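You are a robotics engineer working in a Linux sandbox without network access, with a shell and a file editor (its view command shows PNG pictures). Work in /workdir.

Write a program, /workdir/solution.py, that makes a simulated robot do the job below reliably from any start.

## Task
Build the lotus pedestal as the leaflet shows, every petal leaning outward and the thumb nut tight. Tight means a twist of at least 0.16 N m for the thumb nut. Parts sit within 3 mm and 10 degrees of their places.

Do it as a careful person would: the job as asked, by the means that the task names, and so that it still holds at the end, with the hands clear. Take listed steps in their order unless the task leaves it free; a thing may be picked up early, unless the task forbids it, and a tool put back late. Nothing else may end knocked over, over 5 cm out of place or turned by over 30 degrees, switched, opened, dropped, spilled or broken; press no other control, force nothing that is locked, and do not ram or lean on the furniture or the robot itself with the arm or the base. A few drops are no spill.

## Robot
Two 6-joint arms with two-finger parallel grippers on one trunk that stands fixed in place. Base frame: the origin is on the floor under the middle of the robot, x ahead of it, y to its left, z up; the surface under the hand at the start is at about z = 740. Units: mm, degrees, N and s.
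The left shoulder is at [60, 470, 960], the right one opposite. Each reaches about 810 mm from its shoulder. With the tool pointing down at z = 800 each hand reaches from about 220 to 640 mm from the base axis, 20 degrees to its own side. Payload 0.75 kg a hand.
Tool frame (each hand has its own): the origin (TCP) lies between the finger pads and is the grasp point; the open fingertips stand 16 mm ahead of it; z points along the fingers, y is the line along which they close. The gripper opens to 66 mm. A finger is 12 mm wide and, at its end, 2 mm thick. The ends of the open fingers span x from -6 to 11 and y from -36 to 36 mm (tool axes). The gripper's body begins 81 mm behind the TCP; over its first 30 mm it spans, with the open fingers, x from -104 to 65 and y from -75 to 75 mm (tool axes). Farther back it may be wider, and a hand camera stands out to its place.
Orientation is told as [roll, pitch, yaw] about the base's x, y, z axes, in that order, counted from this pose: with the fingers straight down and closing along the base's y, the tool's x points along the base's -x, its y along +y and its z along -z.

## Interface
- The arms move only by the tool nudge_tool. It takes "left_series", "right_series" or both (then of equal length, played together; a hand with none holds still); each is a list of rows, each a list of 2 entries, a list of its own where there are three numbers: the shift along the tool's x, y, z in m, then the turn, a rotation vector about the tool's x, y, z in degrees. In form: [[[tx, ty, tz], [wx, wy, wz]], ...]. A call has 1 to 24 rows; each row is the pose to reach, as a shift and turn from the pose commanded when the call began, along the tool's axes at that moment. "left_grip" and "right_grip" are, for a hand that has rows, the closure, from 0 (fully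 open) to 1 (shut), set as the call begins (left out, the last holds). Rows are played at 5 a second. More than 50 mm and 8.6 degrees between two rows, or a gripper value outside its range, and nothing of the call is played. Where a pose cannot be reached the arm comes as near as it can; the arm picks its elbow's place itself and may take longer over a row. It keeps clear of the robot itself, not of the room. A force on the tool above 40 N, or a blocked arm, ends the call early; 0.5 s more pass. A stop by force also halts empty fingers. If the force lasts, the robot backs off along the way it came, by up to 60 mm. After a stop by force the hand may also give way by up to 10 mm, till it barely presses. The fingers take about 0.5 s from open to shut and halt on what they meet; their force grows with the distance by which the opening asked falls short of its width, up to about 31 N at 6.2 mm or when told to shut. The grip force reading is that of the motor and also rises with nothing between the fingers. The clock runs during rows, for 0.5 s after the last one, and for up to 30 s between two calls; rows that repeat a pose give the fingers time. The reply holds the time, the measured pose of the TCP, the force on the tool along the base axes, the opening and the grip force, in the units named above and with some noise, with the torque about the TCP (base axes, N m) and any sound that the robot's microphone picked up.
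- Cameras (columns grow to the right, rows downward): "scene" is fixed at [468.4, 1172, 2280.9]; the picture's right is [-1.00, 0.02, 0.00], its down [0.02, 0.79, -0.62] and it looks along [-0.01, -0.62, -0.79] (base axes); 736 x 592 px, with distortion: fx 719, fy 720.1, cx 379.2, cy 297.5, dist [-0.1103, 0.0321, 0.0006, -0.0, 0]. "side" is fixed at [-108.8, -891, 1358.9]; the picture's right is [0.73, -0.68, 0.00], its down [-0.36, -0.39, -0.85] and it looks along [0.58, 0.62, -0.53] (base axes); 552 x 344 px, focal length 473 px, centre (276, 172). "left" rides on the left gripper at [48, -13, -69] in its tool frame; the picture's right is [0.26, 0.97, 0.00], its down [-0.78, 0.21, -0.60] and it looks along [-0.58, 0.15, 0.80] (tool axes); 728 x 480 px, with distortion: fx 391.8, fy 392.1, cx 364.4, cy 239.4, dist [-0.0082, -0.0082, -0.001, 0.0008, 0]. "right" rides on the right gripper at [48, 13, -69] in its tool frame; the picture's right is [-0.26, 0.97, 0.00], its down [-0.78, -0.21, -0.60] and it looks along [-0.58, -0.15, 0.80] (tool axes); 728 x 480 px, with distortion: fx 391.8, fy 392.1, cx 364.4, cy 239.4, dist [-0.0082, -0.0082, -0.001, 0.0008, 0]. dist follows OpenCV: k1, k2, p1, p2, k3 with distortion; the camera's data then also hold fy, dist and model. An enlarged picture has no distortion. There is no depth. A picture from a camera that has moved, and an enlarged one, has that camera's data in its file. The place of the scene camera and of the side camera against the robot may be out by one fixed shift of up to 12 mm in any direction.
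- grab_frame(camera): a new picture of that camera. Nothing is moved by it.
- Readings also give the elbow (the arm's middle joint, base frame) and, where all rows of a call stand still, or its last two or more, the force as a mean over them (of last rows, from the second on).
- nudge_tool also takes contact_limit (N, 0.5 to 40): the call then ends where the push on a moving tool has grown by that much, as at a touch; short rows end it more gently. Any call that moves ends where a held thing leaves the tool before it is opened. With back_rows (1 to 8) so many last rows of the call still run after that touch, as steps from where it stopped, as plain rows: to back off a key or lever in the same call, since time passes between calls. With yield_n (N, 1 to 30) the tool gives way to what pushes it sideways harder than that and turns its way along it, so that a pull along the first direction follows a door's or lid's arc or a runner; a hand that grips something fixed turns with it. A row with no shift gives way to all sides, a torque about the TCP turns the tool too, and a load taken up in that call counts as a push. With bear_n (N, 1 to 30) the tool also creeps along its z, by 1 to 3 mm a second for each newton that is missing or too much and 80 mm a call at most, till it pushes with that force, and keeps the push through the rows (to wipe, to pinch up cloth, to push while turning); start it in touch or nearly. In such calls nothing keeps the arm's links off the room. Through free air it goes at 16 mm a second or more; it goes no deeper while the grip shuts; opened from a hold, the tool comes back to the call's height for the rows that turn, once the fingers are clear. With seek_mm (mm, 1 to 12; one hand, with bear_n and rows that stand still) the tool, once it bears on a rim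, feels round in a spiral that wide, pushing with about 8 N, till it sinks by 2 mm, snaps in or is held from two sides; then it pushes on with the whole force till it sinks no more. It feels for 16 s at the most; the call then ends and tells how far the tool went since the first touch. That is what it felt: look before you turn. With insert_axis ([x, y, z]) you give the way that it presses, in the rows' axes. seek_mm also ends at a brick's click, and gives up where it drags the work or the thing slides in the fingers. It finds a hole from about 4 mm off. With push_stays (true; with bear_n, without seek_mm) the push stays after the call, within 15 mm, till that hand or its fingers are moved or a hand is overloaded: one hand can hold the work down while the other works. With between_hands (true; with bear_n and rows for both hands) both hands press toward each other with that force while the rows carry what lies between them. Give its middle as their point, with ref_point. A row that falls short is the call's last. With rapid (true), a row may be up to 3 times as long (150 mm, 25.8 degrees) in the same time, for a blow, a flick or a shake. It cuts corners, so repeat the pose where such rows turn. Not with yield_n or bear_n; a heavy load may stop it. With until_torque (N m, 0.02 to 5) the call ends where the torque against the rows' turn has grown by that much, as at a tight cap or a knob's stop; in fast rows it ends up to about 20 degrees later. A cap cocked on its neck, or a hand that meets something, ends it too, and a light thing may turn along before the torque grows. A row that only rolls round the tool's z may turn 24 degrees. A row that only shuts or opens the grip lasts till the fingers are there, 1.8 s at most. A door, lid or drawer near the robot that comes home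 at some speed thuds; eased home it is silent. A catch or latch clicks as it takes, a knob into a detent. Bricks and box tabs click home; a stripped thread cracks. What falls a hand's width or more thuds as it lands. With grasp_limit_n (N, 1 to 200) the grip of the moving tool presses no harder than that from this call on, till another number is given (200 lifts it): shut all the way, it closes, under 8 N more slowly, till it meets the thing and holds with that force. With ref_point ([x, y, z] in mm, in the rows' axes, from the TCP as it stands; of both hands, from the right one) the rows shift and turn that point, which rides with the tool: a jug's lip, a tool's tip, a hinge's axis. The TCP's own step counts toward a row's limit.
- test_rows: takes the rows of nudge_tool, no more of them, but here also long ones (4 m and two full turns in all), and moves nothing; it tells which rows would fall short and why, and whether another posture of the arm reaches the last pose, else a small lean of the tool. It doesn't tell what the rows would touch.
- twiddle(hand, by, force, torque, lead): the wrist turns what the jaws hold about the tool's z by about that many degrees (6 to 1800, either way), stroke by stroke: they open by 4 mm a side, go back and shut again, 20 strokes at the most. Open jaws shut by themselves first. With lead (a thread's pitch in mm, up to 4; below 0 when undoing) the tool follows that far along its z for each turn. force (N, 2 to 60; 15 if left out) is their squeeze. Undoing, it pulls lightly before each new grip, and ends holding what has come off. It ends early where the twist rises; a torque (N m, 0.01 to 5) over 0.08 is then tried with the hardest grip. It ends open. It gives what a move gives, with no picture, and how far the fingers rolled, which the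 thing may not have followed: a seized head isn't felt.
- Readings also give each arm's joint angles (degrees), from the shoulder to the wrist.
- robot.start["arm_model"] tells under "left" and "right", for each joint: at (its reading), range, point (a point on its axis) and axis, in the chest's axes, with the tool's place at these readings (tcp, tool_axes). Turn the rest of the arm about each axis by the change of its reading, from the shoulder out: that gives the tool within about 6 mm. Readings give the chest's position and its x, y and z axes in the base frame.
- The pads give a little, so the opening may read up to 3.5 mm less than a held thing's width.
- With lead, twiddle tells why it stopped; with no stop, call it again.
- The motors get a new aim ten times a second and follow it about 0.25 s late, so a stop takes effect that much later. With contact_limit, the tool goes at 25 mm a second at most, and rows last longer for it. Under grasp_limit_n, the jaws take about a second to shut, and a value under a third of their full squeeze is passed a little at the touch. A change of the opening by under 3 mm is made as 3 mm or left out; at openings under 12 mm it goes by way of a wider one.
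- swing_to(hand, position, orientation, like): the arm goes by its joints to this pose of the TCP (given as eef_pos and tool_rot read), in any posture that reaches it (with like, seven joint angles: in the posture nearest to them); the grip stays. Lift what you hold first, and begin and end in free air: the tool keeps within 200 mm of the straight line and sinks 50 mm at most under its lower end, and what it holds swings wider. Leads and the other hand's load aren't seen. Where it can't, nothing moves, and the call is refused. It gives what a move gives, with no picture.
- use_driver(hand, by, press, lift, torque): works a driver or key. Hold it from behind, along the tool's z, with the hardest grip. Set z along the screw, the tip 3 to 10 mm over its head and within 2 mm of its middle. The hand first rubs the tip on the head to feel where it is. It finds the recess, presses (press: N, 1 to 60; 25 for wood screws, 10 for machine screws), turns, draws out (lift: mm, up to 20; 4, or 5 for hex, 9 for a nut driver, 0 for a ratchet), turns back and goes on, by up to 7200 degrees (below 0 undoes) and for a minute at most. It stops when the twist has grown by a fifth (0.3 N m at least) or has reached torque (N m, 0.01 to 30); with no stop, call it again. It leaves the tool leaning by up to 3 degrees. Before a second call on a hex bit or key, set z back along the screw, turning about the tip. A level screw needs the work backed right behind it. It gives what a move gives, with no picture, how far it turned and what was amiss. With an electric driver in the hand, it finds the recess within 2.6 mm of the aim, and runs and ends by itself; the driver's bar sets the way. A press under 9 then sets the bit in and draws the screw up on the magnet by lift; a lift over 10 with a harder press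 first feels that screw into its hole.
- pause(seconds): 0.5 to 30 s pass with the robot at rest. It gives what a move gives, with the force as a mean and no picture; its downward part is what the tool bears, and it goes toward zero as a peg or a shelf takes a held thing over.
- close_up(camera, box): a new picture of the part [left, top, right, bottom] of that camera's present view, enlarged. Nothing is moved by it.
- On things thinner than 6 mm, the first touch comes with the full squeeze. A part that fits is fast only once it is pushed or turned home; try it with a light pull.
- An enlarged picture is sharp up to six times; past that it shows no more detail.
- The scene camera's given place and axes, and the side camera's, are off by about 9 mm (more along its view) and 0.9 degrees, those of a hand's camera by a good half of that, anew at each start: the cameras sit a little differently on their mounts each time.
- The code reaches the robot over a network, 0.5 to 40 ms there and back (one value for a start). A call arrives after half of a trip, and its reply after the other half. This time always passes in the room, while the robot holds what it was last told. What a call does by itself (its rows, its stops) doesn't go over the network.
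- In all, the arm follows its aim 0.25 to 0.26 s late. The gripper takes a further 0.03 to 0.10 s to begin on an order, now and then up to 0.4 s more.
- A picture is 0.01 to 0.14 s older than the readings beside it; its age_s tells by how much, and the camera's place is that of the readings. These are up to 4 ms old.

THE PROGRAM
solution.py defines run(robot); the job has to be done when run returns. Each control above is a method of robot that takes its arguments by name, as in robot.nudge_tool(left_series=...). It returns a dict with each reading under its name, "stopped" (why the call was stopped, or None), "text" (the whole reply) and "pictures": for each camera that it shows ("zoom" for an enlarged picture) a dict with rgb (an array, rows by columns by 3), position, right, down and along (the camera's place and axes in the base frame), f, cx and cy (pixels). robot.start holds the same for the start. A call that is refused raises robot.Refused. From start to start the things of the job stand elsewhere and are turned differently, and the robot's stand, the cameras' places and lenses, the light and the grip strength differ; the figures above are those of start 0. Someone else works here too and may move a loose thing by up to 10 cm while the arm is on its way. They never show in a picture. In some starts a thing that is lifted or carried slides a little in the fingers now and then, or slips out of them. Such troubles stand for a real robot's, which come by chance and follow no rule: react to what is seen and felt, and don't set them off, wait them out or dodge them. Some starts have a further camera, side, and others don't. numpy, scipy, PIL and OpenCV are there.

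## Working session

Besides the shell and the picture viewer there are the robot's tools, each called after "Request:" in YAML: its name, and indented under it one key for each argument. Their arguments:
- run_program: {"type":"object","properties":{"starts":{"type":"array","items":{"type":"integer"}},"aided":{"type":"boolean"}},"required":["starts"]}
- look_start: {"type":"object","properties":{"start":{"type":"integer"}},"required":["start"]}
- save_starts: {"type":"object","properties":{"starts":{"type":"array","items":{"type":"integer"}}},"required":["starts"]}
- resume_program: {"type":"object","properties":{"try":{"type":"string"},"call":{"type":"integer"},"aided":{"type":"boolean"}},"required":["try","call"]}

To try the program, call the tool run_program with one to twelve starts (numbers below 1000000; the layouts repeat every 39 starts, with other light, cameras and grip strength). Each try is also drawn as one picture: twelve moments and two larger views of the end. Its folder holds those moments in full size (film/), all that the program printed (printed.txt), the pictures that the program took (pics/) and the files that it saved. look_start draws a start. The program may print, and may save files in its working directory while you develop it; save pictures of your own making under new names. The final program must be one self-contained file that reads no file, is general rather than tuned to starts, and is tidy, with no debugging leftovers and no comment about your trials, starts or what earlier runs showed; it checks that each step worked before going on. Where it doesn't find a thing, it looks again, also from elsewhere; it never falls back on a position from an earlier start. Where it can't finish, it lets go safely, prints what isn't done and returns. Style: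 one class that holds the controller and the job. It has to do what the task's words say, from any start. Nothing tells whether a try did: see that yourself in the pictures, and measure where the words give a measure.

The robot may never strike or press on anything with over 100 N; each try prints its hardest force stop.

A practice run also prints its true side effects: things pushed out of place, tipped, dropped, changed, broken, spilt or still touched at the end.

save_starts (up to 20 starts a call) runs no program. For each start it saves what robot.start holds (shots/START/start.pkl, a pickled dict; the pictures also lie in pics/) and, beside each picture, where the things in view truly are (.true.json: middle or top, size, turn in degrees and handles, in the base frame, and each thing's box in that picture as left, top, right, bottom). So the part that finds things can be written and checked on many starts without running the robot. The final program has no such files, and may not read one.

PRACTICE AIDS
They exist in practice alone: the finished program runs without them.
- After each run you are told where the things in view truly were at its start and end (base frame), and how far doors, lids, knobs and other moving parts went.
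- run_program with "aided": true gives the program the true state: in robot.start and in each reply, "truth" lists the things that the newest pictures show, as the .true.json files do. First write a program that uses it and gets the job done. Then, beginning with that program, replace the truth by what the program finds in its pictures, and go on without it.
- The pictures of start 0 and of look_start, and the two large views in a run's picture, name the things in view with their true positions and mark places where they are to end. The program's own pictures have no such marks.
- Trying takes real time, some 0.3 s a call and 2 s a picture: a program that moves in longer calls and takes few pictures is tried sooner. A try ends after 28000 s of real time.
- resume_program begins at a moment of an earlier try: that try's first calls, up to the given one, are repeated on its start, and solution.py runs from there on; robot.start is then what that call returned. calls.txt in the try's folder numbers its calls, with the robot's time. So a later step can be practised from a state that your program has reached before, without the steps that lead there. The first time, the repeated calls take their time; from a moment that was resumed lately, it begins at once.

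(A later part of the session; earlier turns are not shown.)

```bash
        self.look(arm, corners_of(kind, self.tool(arm) @ load.hold))
        if not 0.3 * grasp.width < self.grip(taker, 0) < grasp.width + 3:
            self.let_go(taker, opening)
            need(False, f"the other hand missed the {kind.name}")
        taker.load = Record(kind=kind, hold=grasp.hold, width=taker.width, by_faces=True)
        self.let_go(arm, load.width + 12)
        need(taker.load, f"the {kind.name} slipped")
        self.grip(arm, 66)
        self.measure_load(taker, [self.look(arm, corners_of(kind, self.tool(taker) @ grasp.hold))], [3, 3, 3, 7, 7, 7])

    def slot_views(self, watcher, kind, seat, hover):
        """Two close views of a slot and the tenon over it, from well apart."""
        slot = self.base.pose @ seat
        points = np.vstack([carry(slot, rectangle(6.5, 11, 0.5)), carry(hover, rectangle(7, 14, -TENON)),
                            carry(hover, rectangle(9, 19, 2))])
        shown = np.vstack([corners_of(kind, hover), corners_of(kind.ring, self.built(kind.ring)[0].pose)])
        toward, views = self.azimuth_of(watcher, slot[:3, 3]), []
        for _ in range(2):
            taken = [view.pose[:3, 3] - slot[:3, 3] for view in views]
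            wishes = [(abs(rise - 35) / 50 + distance / 120
                       + sum(max(60 - angle_between(eye * [1, 1, 0], heading(toward + aside)), 0) / 12 for eye in taken)
                       + (not taken) * (abs(aside) < 30) * 0.4,
                       toward + aside, rise, distance)
                      for aside in range(-75, 91, 15) for rise in (22, 35, 50) for distance in (170, 220)]
            views += filter(None, [self.look_at(watcher, points, wishes, frame_points=shown)])
        return need(views, "can't get a look at the slot")

    def insert(self, arm):
        """Sets the petal that the arm holds by its faces into a slot, while the other hand watches."""
        load, watcher, kind = arm.load, self.other(arm), arm.load.kind
        self.locate_base(watcher, self.watch(watcher))
        if not self.slotting(arm, kind, load.hold):
            self.face_slot_to(arm, kind)
        way = need(self.slotting(arm, kind, load.hold), "no slot is within reach")
        need(self.travel(arm, way.pose), "no way to the slot")
        need(arm.load, f"the {kind.name} slipped")
        self.glide(arm, shift(-Z * 13) @ way.pose)
        views = self.slot_views(watcher, kind, way.seat, self.tool(arm) @ load.hold)
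        seat = self.sight_slot(views, arm, way.seat)
        seated = self.base.pose @ seat @ inverse(load.hold)
        tenon = carry(load.hold, -Z * TENON)
        self.glide(arm, shift(Z * (TENON + 3)) @ seated, 10)
        self.settle(arm, shift(Z * (TENON + 3)) @ seated, tenon, 0.7, 4)
        short = self.lower(arm, seated, 5, (1.3, 2.3))
        need(arm.load, f"the {kind.name} slipped")
        view = self.look(watcher, np.vstack([corners_of(kind, self.base.pose @ seat), corners_of(kind.ring, self.built(kind.ring)[0].pose)]))
        self.true_view(view, self.built(BASE, kind.ring, *PETALS), [(kind.shape, self.tool(arm) @ load.hold)])
        support = self.measure_load(arm, [view], [2, 2, 2, 4, 4, 4])
        left = (inverse(self.base.pose @ seat) @ self.tool(arm) @ load.hold)[:3, 3]
        if (left[2] > 4 or norm(left[:2]) > 4) if support > 0.5 else short > 3:
            self.glide(arm, shift(Z * 30) @ seated, 10, free=False)
            need(False, f"the {kind.name} missed its slot")
        self.let_go(arm, load.width + 16)
        self.confirm_petal(watcher, kind, seat)

    def sight_slot(self, views, arm, seat):
        """Measures the ring's turn on the post, and the held petal against it; the slot's seat as it is seen."""
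        load = arm.load
        ring, held = self.built(load.kind.ring)[0], [(load.kind.shape, self.tool(arm) @ load.hold)]
        seen = [self.true_view(view, self.built(), held) for view in views]
        need(max(seen) > 0.5, "the base isn't where it was")
        found = fit_across(views, ring.kind, ring.pose, [0.4, 0.4, 0.4, 0.3, 0.3, 2.5], self.shapes([ring]) + held, 3)
        play = turn(Z * wrap(bearing(found.pose[:2, 0]) - bearing(ring.pose[:2, 0])))
        for thing in self.built(ring.kind, load.kind):
            thing.seat = play @ thing.seat
        self.put_base(self.base.pose)
        for view in views:
            self.true_view(view, self.built(BASE, ring.kind, load.kind), held)
        need(self.measure_load(arm, views, [3, 3, 3, 5, 5, 5]) > 0.5, f"the {load.kind.name} isn't seen in the jaws")
        return play @ seat

    def confirm_petal(self, watcher, kind, seat):
        """Takes a petal for built in, if the watching hand sees it down in its slot."""
        pose = self.base.pose @ seat @ turn(Y * 3)
        view = self.look(watcher, corners_of(kind, pose), 35)
        self.true_view(view, self.built(), [(kind.shape, pose)])
        found = fit_across([view], kind, pose, [1, 1, 3, 2, 4, 2], self.shapes())
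        need(found.support > 0.5 and found.pose[2, 3] - pose[2, 3] < 3.5, f"the {kind.name} isn't down in its slot")
        self.add(found, seat @ turn(Y * turn_of(inverse(self.base.pose @ seat) @ found.pose)[1]))
        self.put_base(self.base.pose)

E
cat > src/m_job.py <<'E'
    # ------------------------------------------------------------ the job

    def fetch(self, kind):
        """Picks up the handiest loose part of a kind, or draws it to where it can be picked up."""
        if len(self.all_of(kind)) == len(self.built(kind)):
            self.search_for(kind)

        def nearest_arm(thing):
            return self.arms[1 if middle_of(thing)[1] > -40 * kind.side else -1]

        def trouble(thing):
            middle = middle_of(thing)
            return (150 * thing.failures + norm((middle - shoulder_of(nearest_arm(thing).side))[:2]) - 4 * middle[2]
                    - 0.5 * abs(middle[1]) + 3 * max(carry(inverse(self.table), middle)[0] + 100, 0))

        thing = min((thing for thing in self.all_of(kind) if thing.seat is None), key=trouble)
        arm = nearest_arm(thing)
        if is_one_of(kind, PETALS):
            standing = angle_between(thing.pose[:3, 2], Z) < 15 and thing.pose[2, 3] > TABLE + 14
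            self.face_slot_to(arm if standing else self.other(arm), kind)
        try:
            thing = self.inspect(arm, thing)
            grasp = (self.plan_petal_grasp if is_one_of(kind, PETALS) else self.plan_hub_grasp)(arm, thing)
            if grasp is None:
                self.drag(arm, thing)
            else:
                self.take(arm, thing, grasp)
        finally:
            thing.failures += 1

    def advance(self, kind):
        """Does the next thing that brings a part of this kind toward its seat."""
        arm = next((arm for arm in self.arms.values() if arm.load), None)
        if arm is None:
            self.fetch(kind)
        elif kind is NUT:
            self.screw_on(arm)
        elif not is_one_of(kind, PETALS):
            self.put_on_post(arm)
        elif arm.load.by_faces:
            self.insert(arm)
        else:
            self.hand_over(arm)

    def fit_all(self, kind):
        """Builds in all parts of a kind, starting anew wherever a step goes wrong."""
        trouble, tries = "it took too many tries", 0
        while len(self.built(kind)) < kind.count:
            done, tries = len(self.built(kind)), tries + 1
            need(tries <= 24, trouble)
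            try:
                self.advance(kind)
            except (RuntimeError, self.robot.Refused) as error:
                trouble = str(error)
            tries *= len(self.built(kind)) == done

    def look_around(self):
        self.calibrate()
        views = self.survey(self.arms[-1]) + self.survey(self.arms[1])
        self.map_room(views)
        self.discover(views)

E
sed -i 's/^TIP = np.array(\[3.9, 0.0, 16.0\])/TIP = np.array([3.9, 0.0, 16.0])\nSTAND_OFF = 48.0/' src/c_parts.py
cat > w/tail.py <<'E'


# ======================= development harness
import pickle, time, sys, os, traceback
exec(open('/workdir/w/draw.py').read())
class Spy:
    def __init__(s,robot): s.r=robot; s.start=robot.start; s.Refused=robot.Refused; s.log=[]; s.n=0; s.last=robot.start; s.truth=robot.start.get('truth'); s.t0=time.time()
    def __getattr__(s,name):
        def call(**kw):
            if name not in('grab_frame','close_up'): flush_snaps()
            s.n+=1; r=getattr(s.r,name)(**kw); e={k:v for k,v in r.items() if k not in('pictures','truth')}; e['call']=name; e['n']=s.n
            e['kw']={k:(v if 'series' not in k else len(v)) for k,v in kw.items()}; s.log.append(e)
            if 'time_s' in r: s.last=r
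            if 'truth' in r: s.truth=r['truth']
            if r.get('stopped'): note('STOPPED',name,r['stopped'])
            for line in r.get('text','').split('\n'):
                if 'sound' in line or 'heard' in line: note('SOUND',line)
            return r
        return call
LOG=open('log.txt','w'); SPY=None; VIEWS=[]; PENDING=[]; B=None; STACKN=[]; KINDS={k.name:k for k in [BASE,LEAFLET,*RACKS,*LOOSE]}
def short(x):
    if isinstance(x,(float,np.floating)): return f'{x:.2f}'
    if isinstance(x,np.ndarray): return short(np.r_[x[:3,3],turn_of(x)]) if x.shape==(4,4) else '['+' '.join(f'{v:.1f}' for v in x.ravel()[:8])+']'
    if isinstance(x,Record):
        if hasattr(x,'smooth'): return f'view{getattr(x,"n","")}'
        if hasattr(x,'name'): return x.name
        if hasattr(x,'kind') and hasattr(x,'pose'): return f'{getattr(x.kind,"name","")}@{short(x.pose[:3,3])}'
        return '{'+' '.join(f'{k}={short(v)}' for k,v in vars(x).items() if k in('style','cost','room','drop','width','opening'))+'}'
    if isinstance(x,(list,tuple)): return '('+','.join(short(v) for v in x[:6])+')'
    return str(x)
def note(*a):
    print(f"[{SPY.n} {SPY.last['time_s']:.0f}s]"+' '*len(STACKN),*[short(x) for x in a],file=LOG,flush=True)
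def world(b):
    return dict(things=[(t.kind.name,t.pose,t.seat) for t in b.things],loads={s:(a.load.kind.name,a.load.hold,a.load.width,a.load.by_faces) for s,a in b.arms.items() if a.load},table=b.table,table_size=b.table_size,
                arms={s:{k:v for k,v in vars(a).items() if k not in('lens','load')} for s,a in b.arms.items()})
def flush_snaps():
    while PENDING:
        v,V=PENDING.pop(0); V['world']=world(B); V['true_pose']=v.pose
        if v.smooth is None or B.table is None: continue
        bodies=B.shapes()+[(a.load.kind.shape,B.tool(a)@a.load.hold) for a in B.arms.values() if a.load]
        cv2.imwrite(f'd{v.n:04d}.jpg',label(draw(v,bodies),f'{v.n} {V["tag"]}'),[1,80])
_look=LotusBuilder.look
def look(self,arm,*a,**k):
    v=_look(self,arm,*a,**k); v.n=SPY.n
    V=dict(n=SPY.n,side=arm.side,read=arm.read,pose=v.pose,reported=v.reported,f=v.f,middle=v.middle,tools={s:self.tool(x) for s,x in self.arms.items()},widths={s:x.width for s,x in self.arms.items()},truth=SPY.truth,tag=STACKN[-1] if STACKN else None,before=world(self))
    VIEWS.append(V); PENDING.append((v,V))
    return v
LotusBuilder.look=look
_play=LotusBuilder.play
def play(self,aims,*a,**k):
    r=_play(self,aims,*a,**k); SPY.log[-1]['aim']={s:a.aim.copy() for s,a in self.arms.items()}; SPY.log[-1]['read']={s:a.read.copy() for s,a in self.arms.items()}; SPY.log[-1]['tag']=STACKN[-1] if STACKN else None
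    return r
LotusBuilder.play=play
def traced(name,enter):
    f=getattr(LotusBuilder,name)
    def g(self,*a,**k):
        if enter: note('>',name,*a[:3]); STACKN.append(name)
        t0=time.process_time(); h=[x.load.hold for x in a[:1] if name=='measure_load' and x.load]
        try: r=f(self,*a,**k)
        except Exception as e:
            if not getattr(e,'told',0): note('!!',name,repr(e)); e.told=1; flush_snaps()
            raise
        finally:
            if enter: STACKN.pop()
        dt=time.process_time()-t0
        if not enter: note(name,*[x for x in a[:1] if isinstance(x,Record)],'->',r,*([step_between(h[0],a[0].load.hold)] if h and a[0].load else []),*([f'cpu {dt:.0f}'] if dt>3 else []))
        return r
    setattr(LotusBuilder,name,g)
for n in 'calibrate survey search_for inspect take lay_down drag put_on_post confirm_seated arrange_base shift_base hand_over insert confirm_petal screw_on fetch locate_base'.split():
    if hasattr(LotusBuilder,n): traced(n,True)
for n in 'plan_hub_grasp plan_petal_grasp measure_load true_view lower settle grip meeting add identify_afresh'.split(): traced(n,False)
_advance=LotusBuilder.advance; CHECK={}
def advance(self,kind):
    CHECK[SPY.n]=world(self); dump(self)
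    return _advance(self,kind)
LotusBuilder.advance=advance
def dump(b):
    pickle.dump(SPY.log,open('log.pkl','wb')); pickle.dump(dict(views=VIEWS,checks=CHECK,cal={s:(a.offsets,a.mount) for s,a in b.arms.items()}),open('views.pkl','wb'))
def restore(b,W):
    b.things=[Record(kind=KINDS[n],pose=p,seat=s,failures=0) for n,p,s in W['things']]; b.base=b.all_of(BASE)[0]; b.table,b.table_size=W['table'],W['table_size']
    b.fixtures=[(WALL_SOLID,b.table),(PLATFORM_SOLID,np.eye(4))]
    for s,a in b.arms.items():
        vars(a).update(W['arms'][s]); l=W['loads'].get(s); a.load=l and Record(kind=KINDS[l[0]],hold=l[1],width=l[2],by_faces=l[3])
def run(robot):
    global SPY,B
    SPY=Spy(robot); B=b=LotusBuilder(SPY)
    try: experiment(b)
    except RuntimeError as e: print('gave up:',e)
    except Exception: print(traceback.format_exc()[-500:]); note(traceback.format_exc())
    flush_snaps(); dump(b)
    print('built',len(b.built())-1,'calls',SPY.n,'sim',SPY.last['time_s'],'real',round(time.time()-SPY.t0),'cpu',round(time.process_time()))
E
cat > w/x3.py <<'E'
def experiment(b):
    b.look_around()
    for kind in (SKIRT,BEAD,PLATE,WIDE_RING): b.fit_all(kind)
    b.arrange_base()
E
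sed -i 's/need(tries <= 24, trouble)/need(tries <= PATIENCE, trouble)/' src/m_job.py; sed -i 's/^STAND_OFF = 48.0/STAND_OFF = 48.0\nPATIENCE = 24/' src/c_parts.py; sed -i '1i PATIENCE=5' w/x3.py
w/build.sh w/x3.py; python3 -m pyflakes solution.py 2>/dev/null | head
```

```text
(no output)
```

```bash
cd /workdir; ls; wc -l src/*.py w/*.py
```

```text
__pycache__
old
pics
runs
shots
solution.py
src
start0
w
   123 src/a_geom.py
   138 src/b_mesh.py
   210 src/c_parts.py
   304 src/d_vision.py
    64 src/e_arm.py
   344 src/f_control.py
    78 src/g_calib.py
   155 src/h_find.py
   187 src/i_handle.py
   221 src/j_stack.py
   182 src/k_petal.py
    62 src/m_job.py
  1347 w/all.py
   119 w/base0.py
    35 w/d1.py
    68 w/dev.py
    18 w/draw.py
    10 w/g1.py
    26 w/g2.py
    20 w/g3.py
    11 w/lib.py
    60 w/m_arm.py
    21 w/m_base.py
    27 w/m_finger.py
    21 w/m_lag.py
    41 w/m_petal.py
    31 w/m_petal2.py
    33 w/m_round.py
    12 w/mont.py
    23 w/sysid.py
    14 w/t.py
    91 w/tail.py
    32 w/x1.py
    18 w/x2.py
     5 w/x3.py
  4151 total
```

```bash
cd /workdir; cat src/a_geom.py src/b_mesh.py src/c_parts.py
```

```text
"""Builds the lotus pedestal with two arms and their hand cameras."""
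from types import SimpleNamespace as Record

import cv2
import numpy as np

cv2.setNumThreads(1)

X, Y, Z = np.eye(3)
TABLE = 740.0


def need(condition, trouble):
    """Breaks off the present step unless the condition holds."""
    if not condition:
        raise RuntimeError(trouble)
    return condition


# ---------------------------------------------------------------- geometry
# Poses are 4 x 4 matrices. Lengths are in mm and angles in degrees.

def norm(v):
    return float(np.linalg.norm(v))


def unit(v):
    return np.asarray(v, float) / norm(v)


def cross(a, b):
    return np.array([a[1] * b[2] - a[2] * b[1], a[2] * b[0] - a[0] * b[2], a[0] * b[1] - a[1] * b[0]])


def wrap(angle, period=360.0):
    return (angle + period / 2) % period - period / 2


def bearing(v):
    return float(np.degrees(np.arctan2(v[1], v[0])))


def heading(angle, rise=0.0):
    angle, rise = np.radians([angle, rise])
    return np.array([np.cos(angle) * np.cos(rise), np.sin(angle) * np.cos(rise), np.sin(rise)])


def angle_between(a, b):
    return float(np.degrees(np.arccos(np.clip(unit(a) @ unit(b), -1, 1))))


def shift(v):
    pose = np.eye(4)
    pose[:3, 3] = v
    return pose


def turn(rotation_vector):
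    pose = np.eye(4)
    pose[:3, :3] = cv2.Rodrigues(np.radians(np.asarray(rotation_vector, float)))[0]
    return pose


def turn_of(pose):
    """The rotation vector of a pose."""
    r = pose[:3, :3]
    axis = np.array([r[2, 1] - r[1, 2], r[0, 2] - r[2, 0], r[1, 0] - r[0, 1]]) / 2
    sine, cosine = norm(axis), (np.trace(r) - 1) / 2
    if cosine < -0.99:
        return np.degrees(cv2.Rodrigues(r)[0].ravel())
    return np.degrees(axis * (np.arctan2(sine, cosine) / sine if sine > 1e-9 else 1.0))


def inverse(pose):
    back = np.eye(4)
    back[:3, :3] = pose[:3, :3].T
    back[:3, 3] = -pose[:3, :3].T @ pose[:3, 3]
    return back


def carry(pose, points):
    """Points of the pose's own frame, told in the outer frame."""
    return np.asarray(points, float) @ pose[:3, :3].T + pose[:3, 3]


def frame(origin, z_axis, x_hint):
    pose = shift(origin)
    pose[:3, 2] = unit(z_axis)
    pose[:3, 1] = unit(cross(z_axis, x_hint))
    pose[:3, 0] = cross(pose[:3, 1], pose[:3, 2])
    return pose


def moved(pose, step):
    """The pose shifted by step[:3] and turned about its own origin by step[3:]."""
    new = turn(step[3:]) @ pose
    new[:3, 3] = pose[:3, 3] + step[:3]
    return new


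def step_between(a, b):
    """The step for which moved(a, step) is b."""
    return np.r_[b[:3, 3] - a[:3, 3], turn_of(b @ inverse(a))]


def upright(origin, yaw=0.0):
    return shift(origin) @ turn(Z * yaw)


def between(a, b, part):
    return moved(a, step_between(a, b) * part)


def least_squares(misfit, guess, rounds=4):
    """The values near guess for which the vector misfit(values) is shortest."""
    values = np.array(guess, float)
    for _ in range(rounds):
        here = misfit(values)
        rates = np.array([misfit(values + step) - here for step in np.eye(len(values)) * 1e-3]).T / 1e-3
        values -= np.linalg.lstsq(rates, here, rcond=None)[0]
    return values


# ---------------------------------------------------------------- meshes

def loft(rings, closed=False):
    """Vertices and triangles of a skin over counter-clockwise rings, from the bottom up.

    A closed skin returns to its first ring, which leaves a bore; else both ends get a lid.
    """
    rings = np.asarray(rings, float)
    count, n = rings.shape[:2]
    k = np.arange(n)
    faces = []
    for i in range(count if closed else count - 1):
        a, b = i * n + k, i * n + (k + 1) % n
        c, d = (i + 1) % count * n + (k + 1) % n, (i + 1) % count * n + k
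        faces += [np.c_[a, b, c], np.c_[a, c, d]]
    points = rings.reshape(-1, 3)
    if not closed:
        points = np.vstack([points, rings[0].mean(0), rings[-1].mean(0)])
        top = (count - 1) * n
        faces += [np.c_[(k + 1) % n, k, np.full(n, count * n)],
                  np.c_[top + k, top + (k + 1) % n, np.full(n, count * n + 1)]]
    return points, np.vstack(faces)


def circle(radius, z, n=36, scallop=0.0):
    """A ring of n points; scallop is the relative depth of twelve notches."""
    angle = np.arange(n) * 2 * np.pi / n
    radius = radius * (1 - scallop * (1 - np.abs(np.cos(6 * angle))))
    return np.c_[radius * np.cos(angle), radius * np.sin(angle), np.full(n, z)]


def hexagon(across_flats, z, n=6):
    """A hexagon with a flat toward x, as a ring of n points."""
    angle = np.arange(n) * 360.0 / n + (30.0 if n == 6 else 0.0)
    radius = across_flats / 2 / np.cos(np.radians(wrap(angle, 60)))
    return np.c_[radius * np.cos(np.radians(angle)), radius * np.sin(np.radians(angle)), np.full(n, z)]


def rectangle(x, y, z):
    """A ring with the ranges x and y; a single number is a width about zero."""
    x, y = (sorted(span) if np.ndim(span) else (-span / 2, span / 2) for span in (x, y))
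    return np.array([[x[0], y[0], z], [x[1], y[0], z], [x[1], y[1], z], [x[0], y[1], z]], float)


def block(x, y, z):
    return loft([rectangle(x, y, level) for level in z])


def turned_part(profile, n=36):
    """A round part with a bore, from its (radius, z) or (radius, z, scallop) corners."""
    return loft([circle(radius, z, n, *rest) for radius, z, *rest in profile], closed=True)


def mouth(corners):
    """A flat four-sided mark: the mouth of a slot."""
    return corners, np.array([[0, 1, 2], [0, 2, 3]])


def face_normals(points, faces):
    a, b, c = points[faces.T]
    normals = np.cross(b - a, c - a)
    return normals / np.maximum(np.linalg.norm(normals, axis=1), 1e-9)[:, None]


def make_shape(*pieces, crease=55.0):
    """A mesh with its edges; those that bend by more than crease show as lines."""
    offsets = np.cumsum([0] + [len(points) for points, _ in pieces])
    points = np.vstack([points for points, _ in pieces])
    faces = np.vstack([faces + k for (_, faces), k in zip(pieces, offsets)])
    normals = face_normals(points, faces)
    sides = {pair: index for index, (i, j, k) in enumerate(faces.tolist()) for pair in ((i, j), (j, k), (k, i))}
    rows = np.array([(i, j, face, sides.get((j, i), face)) for (i, j), face in sides.items()
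                     if i < j or (j, i) not in sides])
    bend = (normals[rows[:, 2]] * normals[rows[:, 3]]).sum(1)
    return Record(points=points, faces=faces, normals=normals, levels=(normals * points[faces[:, 0]]).sum(1),
                  edges=rows[:, :2], beside=rows[:, 2:],
                  sharp=(bend < np.cos(np.radians(crease))) | (rows[:, 2] == rows[:, 3]))


def joined(bodies):
    """One shape made of several (shape, pose) bodies."""
    parts = []
    for shape, pose in bodies:
        points, faces = (sum(len(part[k]) for part in parts) for k in (0, 1))
        normals = shape.normals @ pose[:3, :3].T
        parts.append((carry(pose, shape.points), shape.faces + points, normals, shape.levels + normals @ pose[:3, 3],
                      shape.edges + points, shape.beside + faces, shape.sharp))
    fields = "points", "faces", "normals", "levels", "edges", "beside", "sharp"
    return Record(**dict(zip(fields, map(np.concatenate, zip(*parts)))))


def shown_edges(shape, eye):
    """The edges that face the eye, and which are rims; a rim runs with the body on its left."""
    front = (shape.normals @ eye > shape.levels)[shape.beside]
    rim = front[:, 0] != front[:, 1]
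    shown = rim | (shape.sharp & front[:, 0])
    return np.where(front[:, :1], shape.edges, shape.edges[:, ::-1])[shown], rim[shown]


def make_solid(*pieces, spacing=7.0):
    """Convex pieces for clearance checks: their planes, and points along their edges."""
    planes, dots = [], []
    for points, faces in pieces:
        normals = []
        for normal in face_normals(points, faces):
            if norm(normal) > 0.5 and all(normal @ other < 0.985 for other in normals):
                normals.append(normal)
        planes.append(np.c_[normals, -(points @ np.transpose(normals)).max(0)])
        mesh = make_shape((points, faces), crease=10)
        for a, b in points[mesh.edges[mesh.sharp]]:
            dots.append(np.linspace(a, b, int(np.ceil(norm(b - a) / spacing)) + 1))
    dots = np.vstack(dots)
    dots = dots[np.unique(np.round(dots / (0.4 * spacing)), axis=0, return_index=True)[1]]
    middle = (dots.max(0) + dots.min(0)) / 2
    return Record(planes=np.vstack(planes), firsts=np.cumsum([0] + [len(p) for p in planes[:-1]]), dots=dots,
                  middle=middle, radius=np.linalg.norm(dots - middle, axis=1).max())


def distances(solid, pose, points):
    """About how far each point lies outside the solid."""
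    local = carry(inverse(pose), points)
    heights = solid.planes[:, :3] @ local.T + solid.planes[:, 3:]
    return np.maximum.reduceat(heights, solid.firsts).min(0)


def gap_between(first, second, enough=40.0):
    """The gap between two (solid, pose) bodies, up to enough."""
    gap = enough
    middles = [carry(pose, solid.middle) for solid, pose in (first, second)]
    if norm(middles[0] - middles[1]) < first[0].radius + second[0].radius + enough:
        for (solid, pose), (other, other_pose), middle in zip((first, second), (second, first), middles):
            dots = carry(other_pose, other.dots)
            dots = dots[((dots - middle) ** 2).sum(1) < (solid.radius + enough) ** 2]
            if len(dots):
                gap = min(gap, distances(solid, pose, dots).min())
    return float(gap)


# ---------------------------------------------------------------- the parts

def redness(colours):
    return np.clip((colours[..., 0] / (colours[..., 1] + 4) - 1.15) / 0.25, 0, 1)


def warmth(colours):
    """Pale wood and brass: warmer than the green table, yet not red."""
    red, green, blue = np.moveaxis(colours + 4, -1, 0)
    return (np.clip((red / green - 0.93) / 0.08, 0, 1) * np.clip((1.9 - red / green) / 0.3, 0, 1)
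            * np.clip((red / blue - 0.95) / 0.15, 0, 1))


def not_green(colours):
    return np.clip(((colours[..., 0] + 4) / (colours[..., 1] + 4) - 0.9) / 0.1, 0, 1)


def drabness(colours):
    return not_green(colours) * np.clip((1.75 - (colours[..., 0] + 4) / (colours[..., 2] + 4)) / 0.25, 0, 1)


def greenness(colours):
    return (1 - not_green(colours)) * np.clip(((colours[..., 1] + 4) / (colours[..., 2] + 4) - 1.0) / 0.04, 0, 1)


def prism(radius, low, high):
    return loft([circle(radius, low, 12), circle(radius, high, 12)])


def make_base():
    post = loft([hexagon(16, 26), hexagon(16, 183), hexagon(8, 191.5)])
    foot = loft([hexagon(149, 0), hexagon(149, 10.5), hexagon(124.4, 10.5), hexagon(124.4, 26)])
    stud = loft([circle(3, 191.5, 12), circle(3, 208, 12), circle(2, 209, 12)])
    return Record(name="base", shape=make_shape(foot, post, stud), tint=not_green, count=1, period=60,
                  solid=make_solid(loft([hexagon(149, 0), hexagon(149, 10.5), hexagon(124.4, 26)]), post,
                                   prism(3, 191, 209)))


def make_round(name, side, tint, mesh, hull, grip, period=0):
    """hull lists (radius, top) steps from the bottom up; grip is its width and the fingertips' height."""
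    lows = [0] + [top for _, top in hull]
    return Record(name=name, side=side, tint=tint, shape=make_shape(*mesh, crease=62), count=1, period=period,
                  solid=make_solid(*[prism(radius, low, top) for (radius, top), low in zip(hull, lows)]),
                  radius=max(radius for radius, _ in hull), height=lows[-1], grip=grip)


def make_ring(name, side, tint, radius, hub, height, slot_radius, slot_width, slot_yaw):
    """A petal ring; its x is toward a flat of its bore, and a slot's x points outward."""
    slots = [turn(Z * (slot_yaw + 60 * k)) @ shift([slot_radius, 0, 14]) for k in range(6)]
    body = loft([circle(radius, 0), circle(radius, 14), circle(hub, 14), circle(hub, height),
                 hexagon(16.6, height, 36), hexagon(16.6, 0, 36)], closed=True)
    mouths = [mouth(carry(slot, rectangle(6.5, slot_width, 0.02))) for slot in slots]
    ring = make_round(name, side, tint, [body, *mouths], [(radius, 14), (hub, height)], (2 * hub, 17), 60)
    ring.slots = slots
    return ring


def make_petal(name, side, tint, ring, lean, length, tenon, offset, half_widths, keel):
    """Its origin is under its shoulder, z is along its tenon and it leans toward x.

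    In the blade's frame z runs to the tip, x out of the back, and the origin is where it is widest.
    """
    stations = np.array([-0.02, 0.1, 0.2, 0.31, 0.42, 0.54, 0.66, 0.78, 0.89, 1.0]) * length
    depths = 1.2 + keel * np.array([0.12, 0.62, 0.82, 0.95, 1.0, 0.96, 0.82, 0.6, 0.32, 0.0])
    blade = shift(Z * 4.3) @ turn(Y * lean) @ shift([offset, 0, stations[4]])
    rings = []
    for z, width, depth in zip(stations - stations[4], half_widths, depths):
        hollow, flank = 0.35 * (depth - 1.2) - 1.2, depth - 0.3 * (depth - 1.2)
        rings.append(carry(blade, [[-1.2, width, z], [hollow, 0, z], [-1.2, -width, z], [1.2, -width, z],
                                   [flank, -width / 2, z], [depth, 0, z], [flank, width / 2, z], [1.2, width, z]]))
    shoulder = block(8.2, tenon + 5, (0, 4.3))
    peg = loft([rectangle(3.4, tenon - 2.4, -10.5), rectangle(5.8, tenon, -8.1), rectangle(5.8, tenon, 0)])
    return Record(name=name, side=side, tint=tint, count=6, ring=ring, lean=lean, blade=blade,
                  outline=(stations - stations[4], half_widths), keel=1.2 + keel, thickness=2.4 + 0.65 * keel,
                  shape=make_shape(loft(rings), shoulder, peg),
                  solid=make_solid(loft(rings), shoulder, peg, spacing=5))


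def make_rack(name, width, pitch, slot_width):
    """A plank with slots, in which petals stand leaning toward the robot."""
    slots = [upright([x, y, 17.5], 180) for x in (-22.2, 47.8) for y in (-pitch, 0, pitch)]
    plank = block(124, width, (0, 17.5))
    mouths = [mouth(carry(slot, rectangle(6.5, slot_width, 0.02))) for slot in slots]
    return Record(name=name, tint=warmth, count=1, slots=slots, height=17.5, shape=make_shape(plank, *mouths),
                  solid=make_solid(plank, spacing=12))


BASE = make_base()
SKIRT = make_round("petal skirt", 1, redness, [turned_part(
    [(56, 0, 0.11), (56, 3, 0.11), (42, 15, 0.11), (28, 18.5, 0.11), (24, 18.5), (24, 30), (9.6, 30), (9.6, 0)], 72)],
    [(56, 9), (48, 19), (24, 30)], (48, 21), 30)
BEAD = make_round("ribbed bead", 1, drabness, [turned_part(
    [(18, 0), (25, 4.6), (26.7, 11), (25, 17.4), (18, 22), (9.6, 22), (9.6, 0)])], [(27, 22)], (53, 6.5))
PLATE = make_round("flower plate", -1, warmth, [turned_part(
    [(45, 0, 0.13), (45, 5, 0.13), (20, 5), (20, 17), (9.6, 17), (9.6, 0)], 72)], [(45, 5), (20, 17)], (40, 8), 30)
WIDE_RING = make_ring("wide petal ring", -1, redness, 46, 17, 28, 36, 13.6, 0)
NARROW_RING = make_ring("narrow petal ring", 1, warmth, 30, 14, 26, 23, 11.6, 30)
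COLLAR = make_round("stamen collar", -1, warmth, [turned_part(
    [(16.8, 0), (16.8, 10.5), (13, 12), (9.6, 12), (9.6, 0)])], [(17, 12)], (33.6, 3))
POD = make_round("seed pod", -1, redness, [turned_part(
    [(16.5, 0), (22.5, 8.5), (27.5, 21), (29, 29), (29, 32), (9.6, 32), (9.6, 0)])], [(23, 9), (29, 32)], (58, 23))
NUT = make_round("thumb nut", -1, warmth, [turned_part(
    [(13.2, 0), (13.2, 11), (2.8, 11), (2.8, 0)])], [(13.2, 11)], (26.4, 2.5))
LARGE_PETAL = make_petal("large petal", 1, redness, WIDE_RING, 33.0, 64.8, 12.9, 2.85,
                         [9.2, 18.1, 23.1, 26.1, 27.3, 26.7, 23.4, 16.8, 8.5, 0.6], 6.2)
SMALL_PETAL = make_petal("small petal", -1, warmth, NARROW_RING, 29.5, 53.0, 10.9, 3.2,
                         [6.8, 12.0, 15.1, 17.0, 17.9, 17.4, 15.3, 11.1, 5.6, 0.5], 4.2)
LOOSE = [SKIRT, BEAD, PLATE, WIDE_RING, NARROW_RING, COLLAR, POD, NUT, LARGE_PETAL, SMALL_PETAL]
STACK = [SKIRT, BEAD, PLATE, WIDE_RING, NARROW_RING, COLLAR, POD, NUT]
LEVELS = dict(zip([kind.name for kind in STACK], np.cumsum([26] + [kind.height for kind in STACK])))
POST_TOP, TENON = 209.0, 10.5
PETALS = [LARGE_PETAL, SMALL_PETAL]
RACKS = [make_rack("large rack", 194, 81, 13.6), make_rack("small rack", 156, 62, 11.6)]
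LEAFLET_STAND = loft([rectangle((0, 191), 423, 0), rectangle((148, 150), 423, 255)])
LEAFLET = Record(name="leaflet", tint=not_green, count=1, shape=make_shape(LEAFLET_STAND),
                 solid=make_solid(LEAFLET_STAND, spacing=14))
WALL_SOLID = make_solid(block((0, 300), 2400, (-200, 900)), spacing=600)
PLATFORM_SOLID = make_solid(block((-300, 175), 1300, (700, 840)), spacing=40)


def make_finger(sign, margin=0.0):
    """The finger on the side of sign * y, with its tip's inner face at y = 0."""
    sections = [(-78, -17, 19, 7.5, 26.5), (-50, -26, 31, 6.8, 25.5), (-35, -20.5, 22, 5.3, 22), (16, -1.5, 9.3, 0, 1.8)]
    return loft([rectangle((x0 - margin, x1 + margin), (sign * (y0 - margin), sign * (y1 + margin)),
                           z + margin * (z > 0)) for z, x0, x1, y0, y1 in sections])


def placed(pose, mesh):
    return carry(pose, mesh[0]), mesh[1]


def camera_mount(side):
    return frame([48, -13 * side, -68.5], [-0.577, 0.154 * side, 0.802], [0.258 * side, 0.966, 0])


def make_palm(side):
    """The rail, the wrist, the bracket, and the cameras on both sides."""
    return [block((-18, 22), 150, (-99, -77)), block((-26, 24), 52, (-215, -99)), block((-64, -26), 30, (-130, -105)),
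            placed(shift([-82.3, 0, -106]) @ turn(Y * 25), block(42, 42, (-23, 0))),
            placed(camera_mount(side), block(18, 18, (-24, -4)))]


FINGER_COVERS = {sign: make_shape(make_finger(sign, 1.2)) for sign in (1, -1)}
FINGER_SOLIDS = {sign: make_solid(make_finger(sign), spacing=5) for sign in (1, -1)}
PALM_COVERS = {side: make_shape(*make_palm(side)) for side in (1, -1)}
PALM_SOLIDS = {side: make_solid(*make_palm(side), spacing=12) for side in (1, -1)}
FOREARM_SOLID = make_solid(block(64, 70, (-30, 330)), spacing=25)


# ---------------------------------------------------------------- grasps
# A grasp's hold is the part's pose in the tool's frame.

TIP = np.array([3.9, 0.0, 16.0])
STAND_OFF = 48.0
PATIENCE = 24


def hub_hold(width_and_height, azimuth, tilt, flip=0):
    """An upright round part held from that azimuth, the tool leaning toward it by tilt."""
    tool = frame([0, 0, 0], -heading(azimuth, 90 - tilt), heading(azimuth, -tilt)) @ turn(Z * flip)
    sine = np.sin(np.radians(tilt))
    tip = Z * (width_and_height[1] + 5.4 * sine) - heading(azimuth) * 4.5 * sine
    return inverse(shift(tip - tool[:3, :3] @ TIP) @ tool)


def rim_width(kind, skew):
    """How wide a petal is for fingertips that close across it at that skew."""
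    along = np.linspace(kind.outline[0][0], kind.outline[0][-1], 60)
    rim = np.c_[along - 1, np.interp(along, *kind.outline)]
    across, aside = rim @ heading(90 - skew)[:2], rim @ heading(-skew)[:2]
    across_too, aside_too = rim * [1, -1] @ heading(90 - skew)[:2], rim * [1, -1] @ heading(-skew)[:2]
    return across[np.abs(aside) < 7].max() - across_too[np.abs(aside_too) < 7].min()


def rim_hold(kind, skew, tilt, flip, depth):
    """A petal held by its two rims from its inner side, the fingertips that deep beyond them."""
    tool = turn(X * skew) @ frame([0, 0, 0], X, -Z) @ turn(Y * tilt) @ turn(Z * flip)
    corner = TIP + X * 5.4 * np.clip(tool[0, 0] / 0.35, -1, 1)
    lowest = tool[0, :3] @ (TIP - corner) + 5.4 * abs(tool[0, 0])
    return inverse(kind.blade @ shift(np.array([depth - lowest, 0, 1]) - tool[:3, :3] @ corner) @ tool)


def face_hold(kind, swing, flip):
    """A petal held by its two faces from its tip's side, the tool swung aside in the blade's plane."""
    tool = turn(X * swing) @ frame([0, 0, 0], -Z, Y) @ turn(Z * flip)
    pinch = np.array([kind.keel - kind.thickness / 2, 0, -3])
    return inverse(kind.blade @ shift(pinch - tool[:3, :3] @ TIP) @ tool)


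def hub_grasps(kind, tilts=(0, 15, 25, 35, 45, 52)):
    return [Record(hold=hub_hold(kind.grip, azimuth, tilt, flip), width=kind.grip[0], spare=7, style=(tilt, flip),
                   cost=0.0, by_faces=False)
            for tilt in tilts for flip in (0, 180) for azimuth in range(0, 360, 10)]


def rim_grasps(kind):
    widths = {skew: rim_width(kind, skew) for skew in (0, 15, -15, 30, -30, 45, -45, 57, -57)}
    slimness = kind.outline[0][-1] / widths[0]
    return [Record(hold=rim_hold(kind, skew, tilt, flip, depth), width=width, spare=spare, style=(skew, tilt, flip),
                   cost=2.2 * (slimness * skew / 40) ** 2 + (tilt / 50) ** 2 + 0.4 * extra + 0.5 * (spare < 5),
                   by_faces=False)
            for skew, width in widths.items() for tilt in (0, 15, -15, 28, -28, 40, -40, 50, -50) for flip in (0, 180)
            for extra, depth in enumerate((kind.keel - 0.8, 3.8)) for spare in (6, 3.5)]


def face_grasps(kind):
    return [Record(hold=face_hold(kind, swing, flip), width=kind.thickness, spare=9, style=(swing, flip),
                   cost=(swing / 30) ** 2, by_faces=True)
            for swing in (0, 12, -12, 24, -24) for flip in (0, 180)]
```

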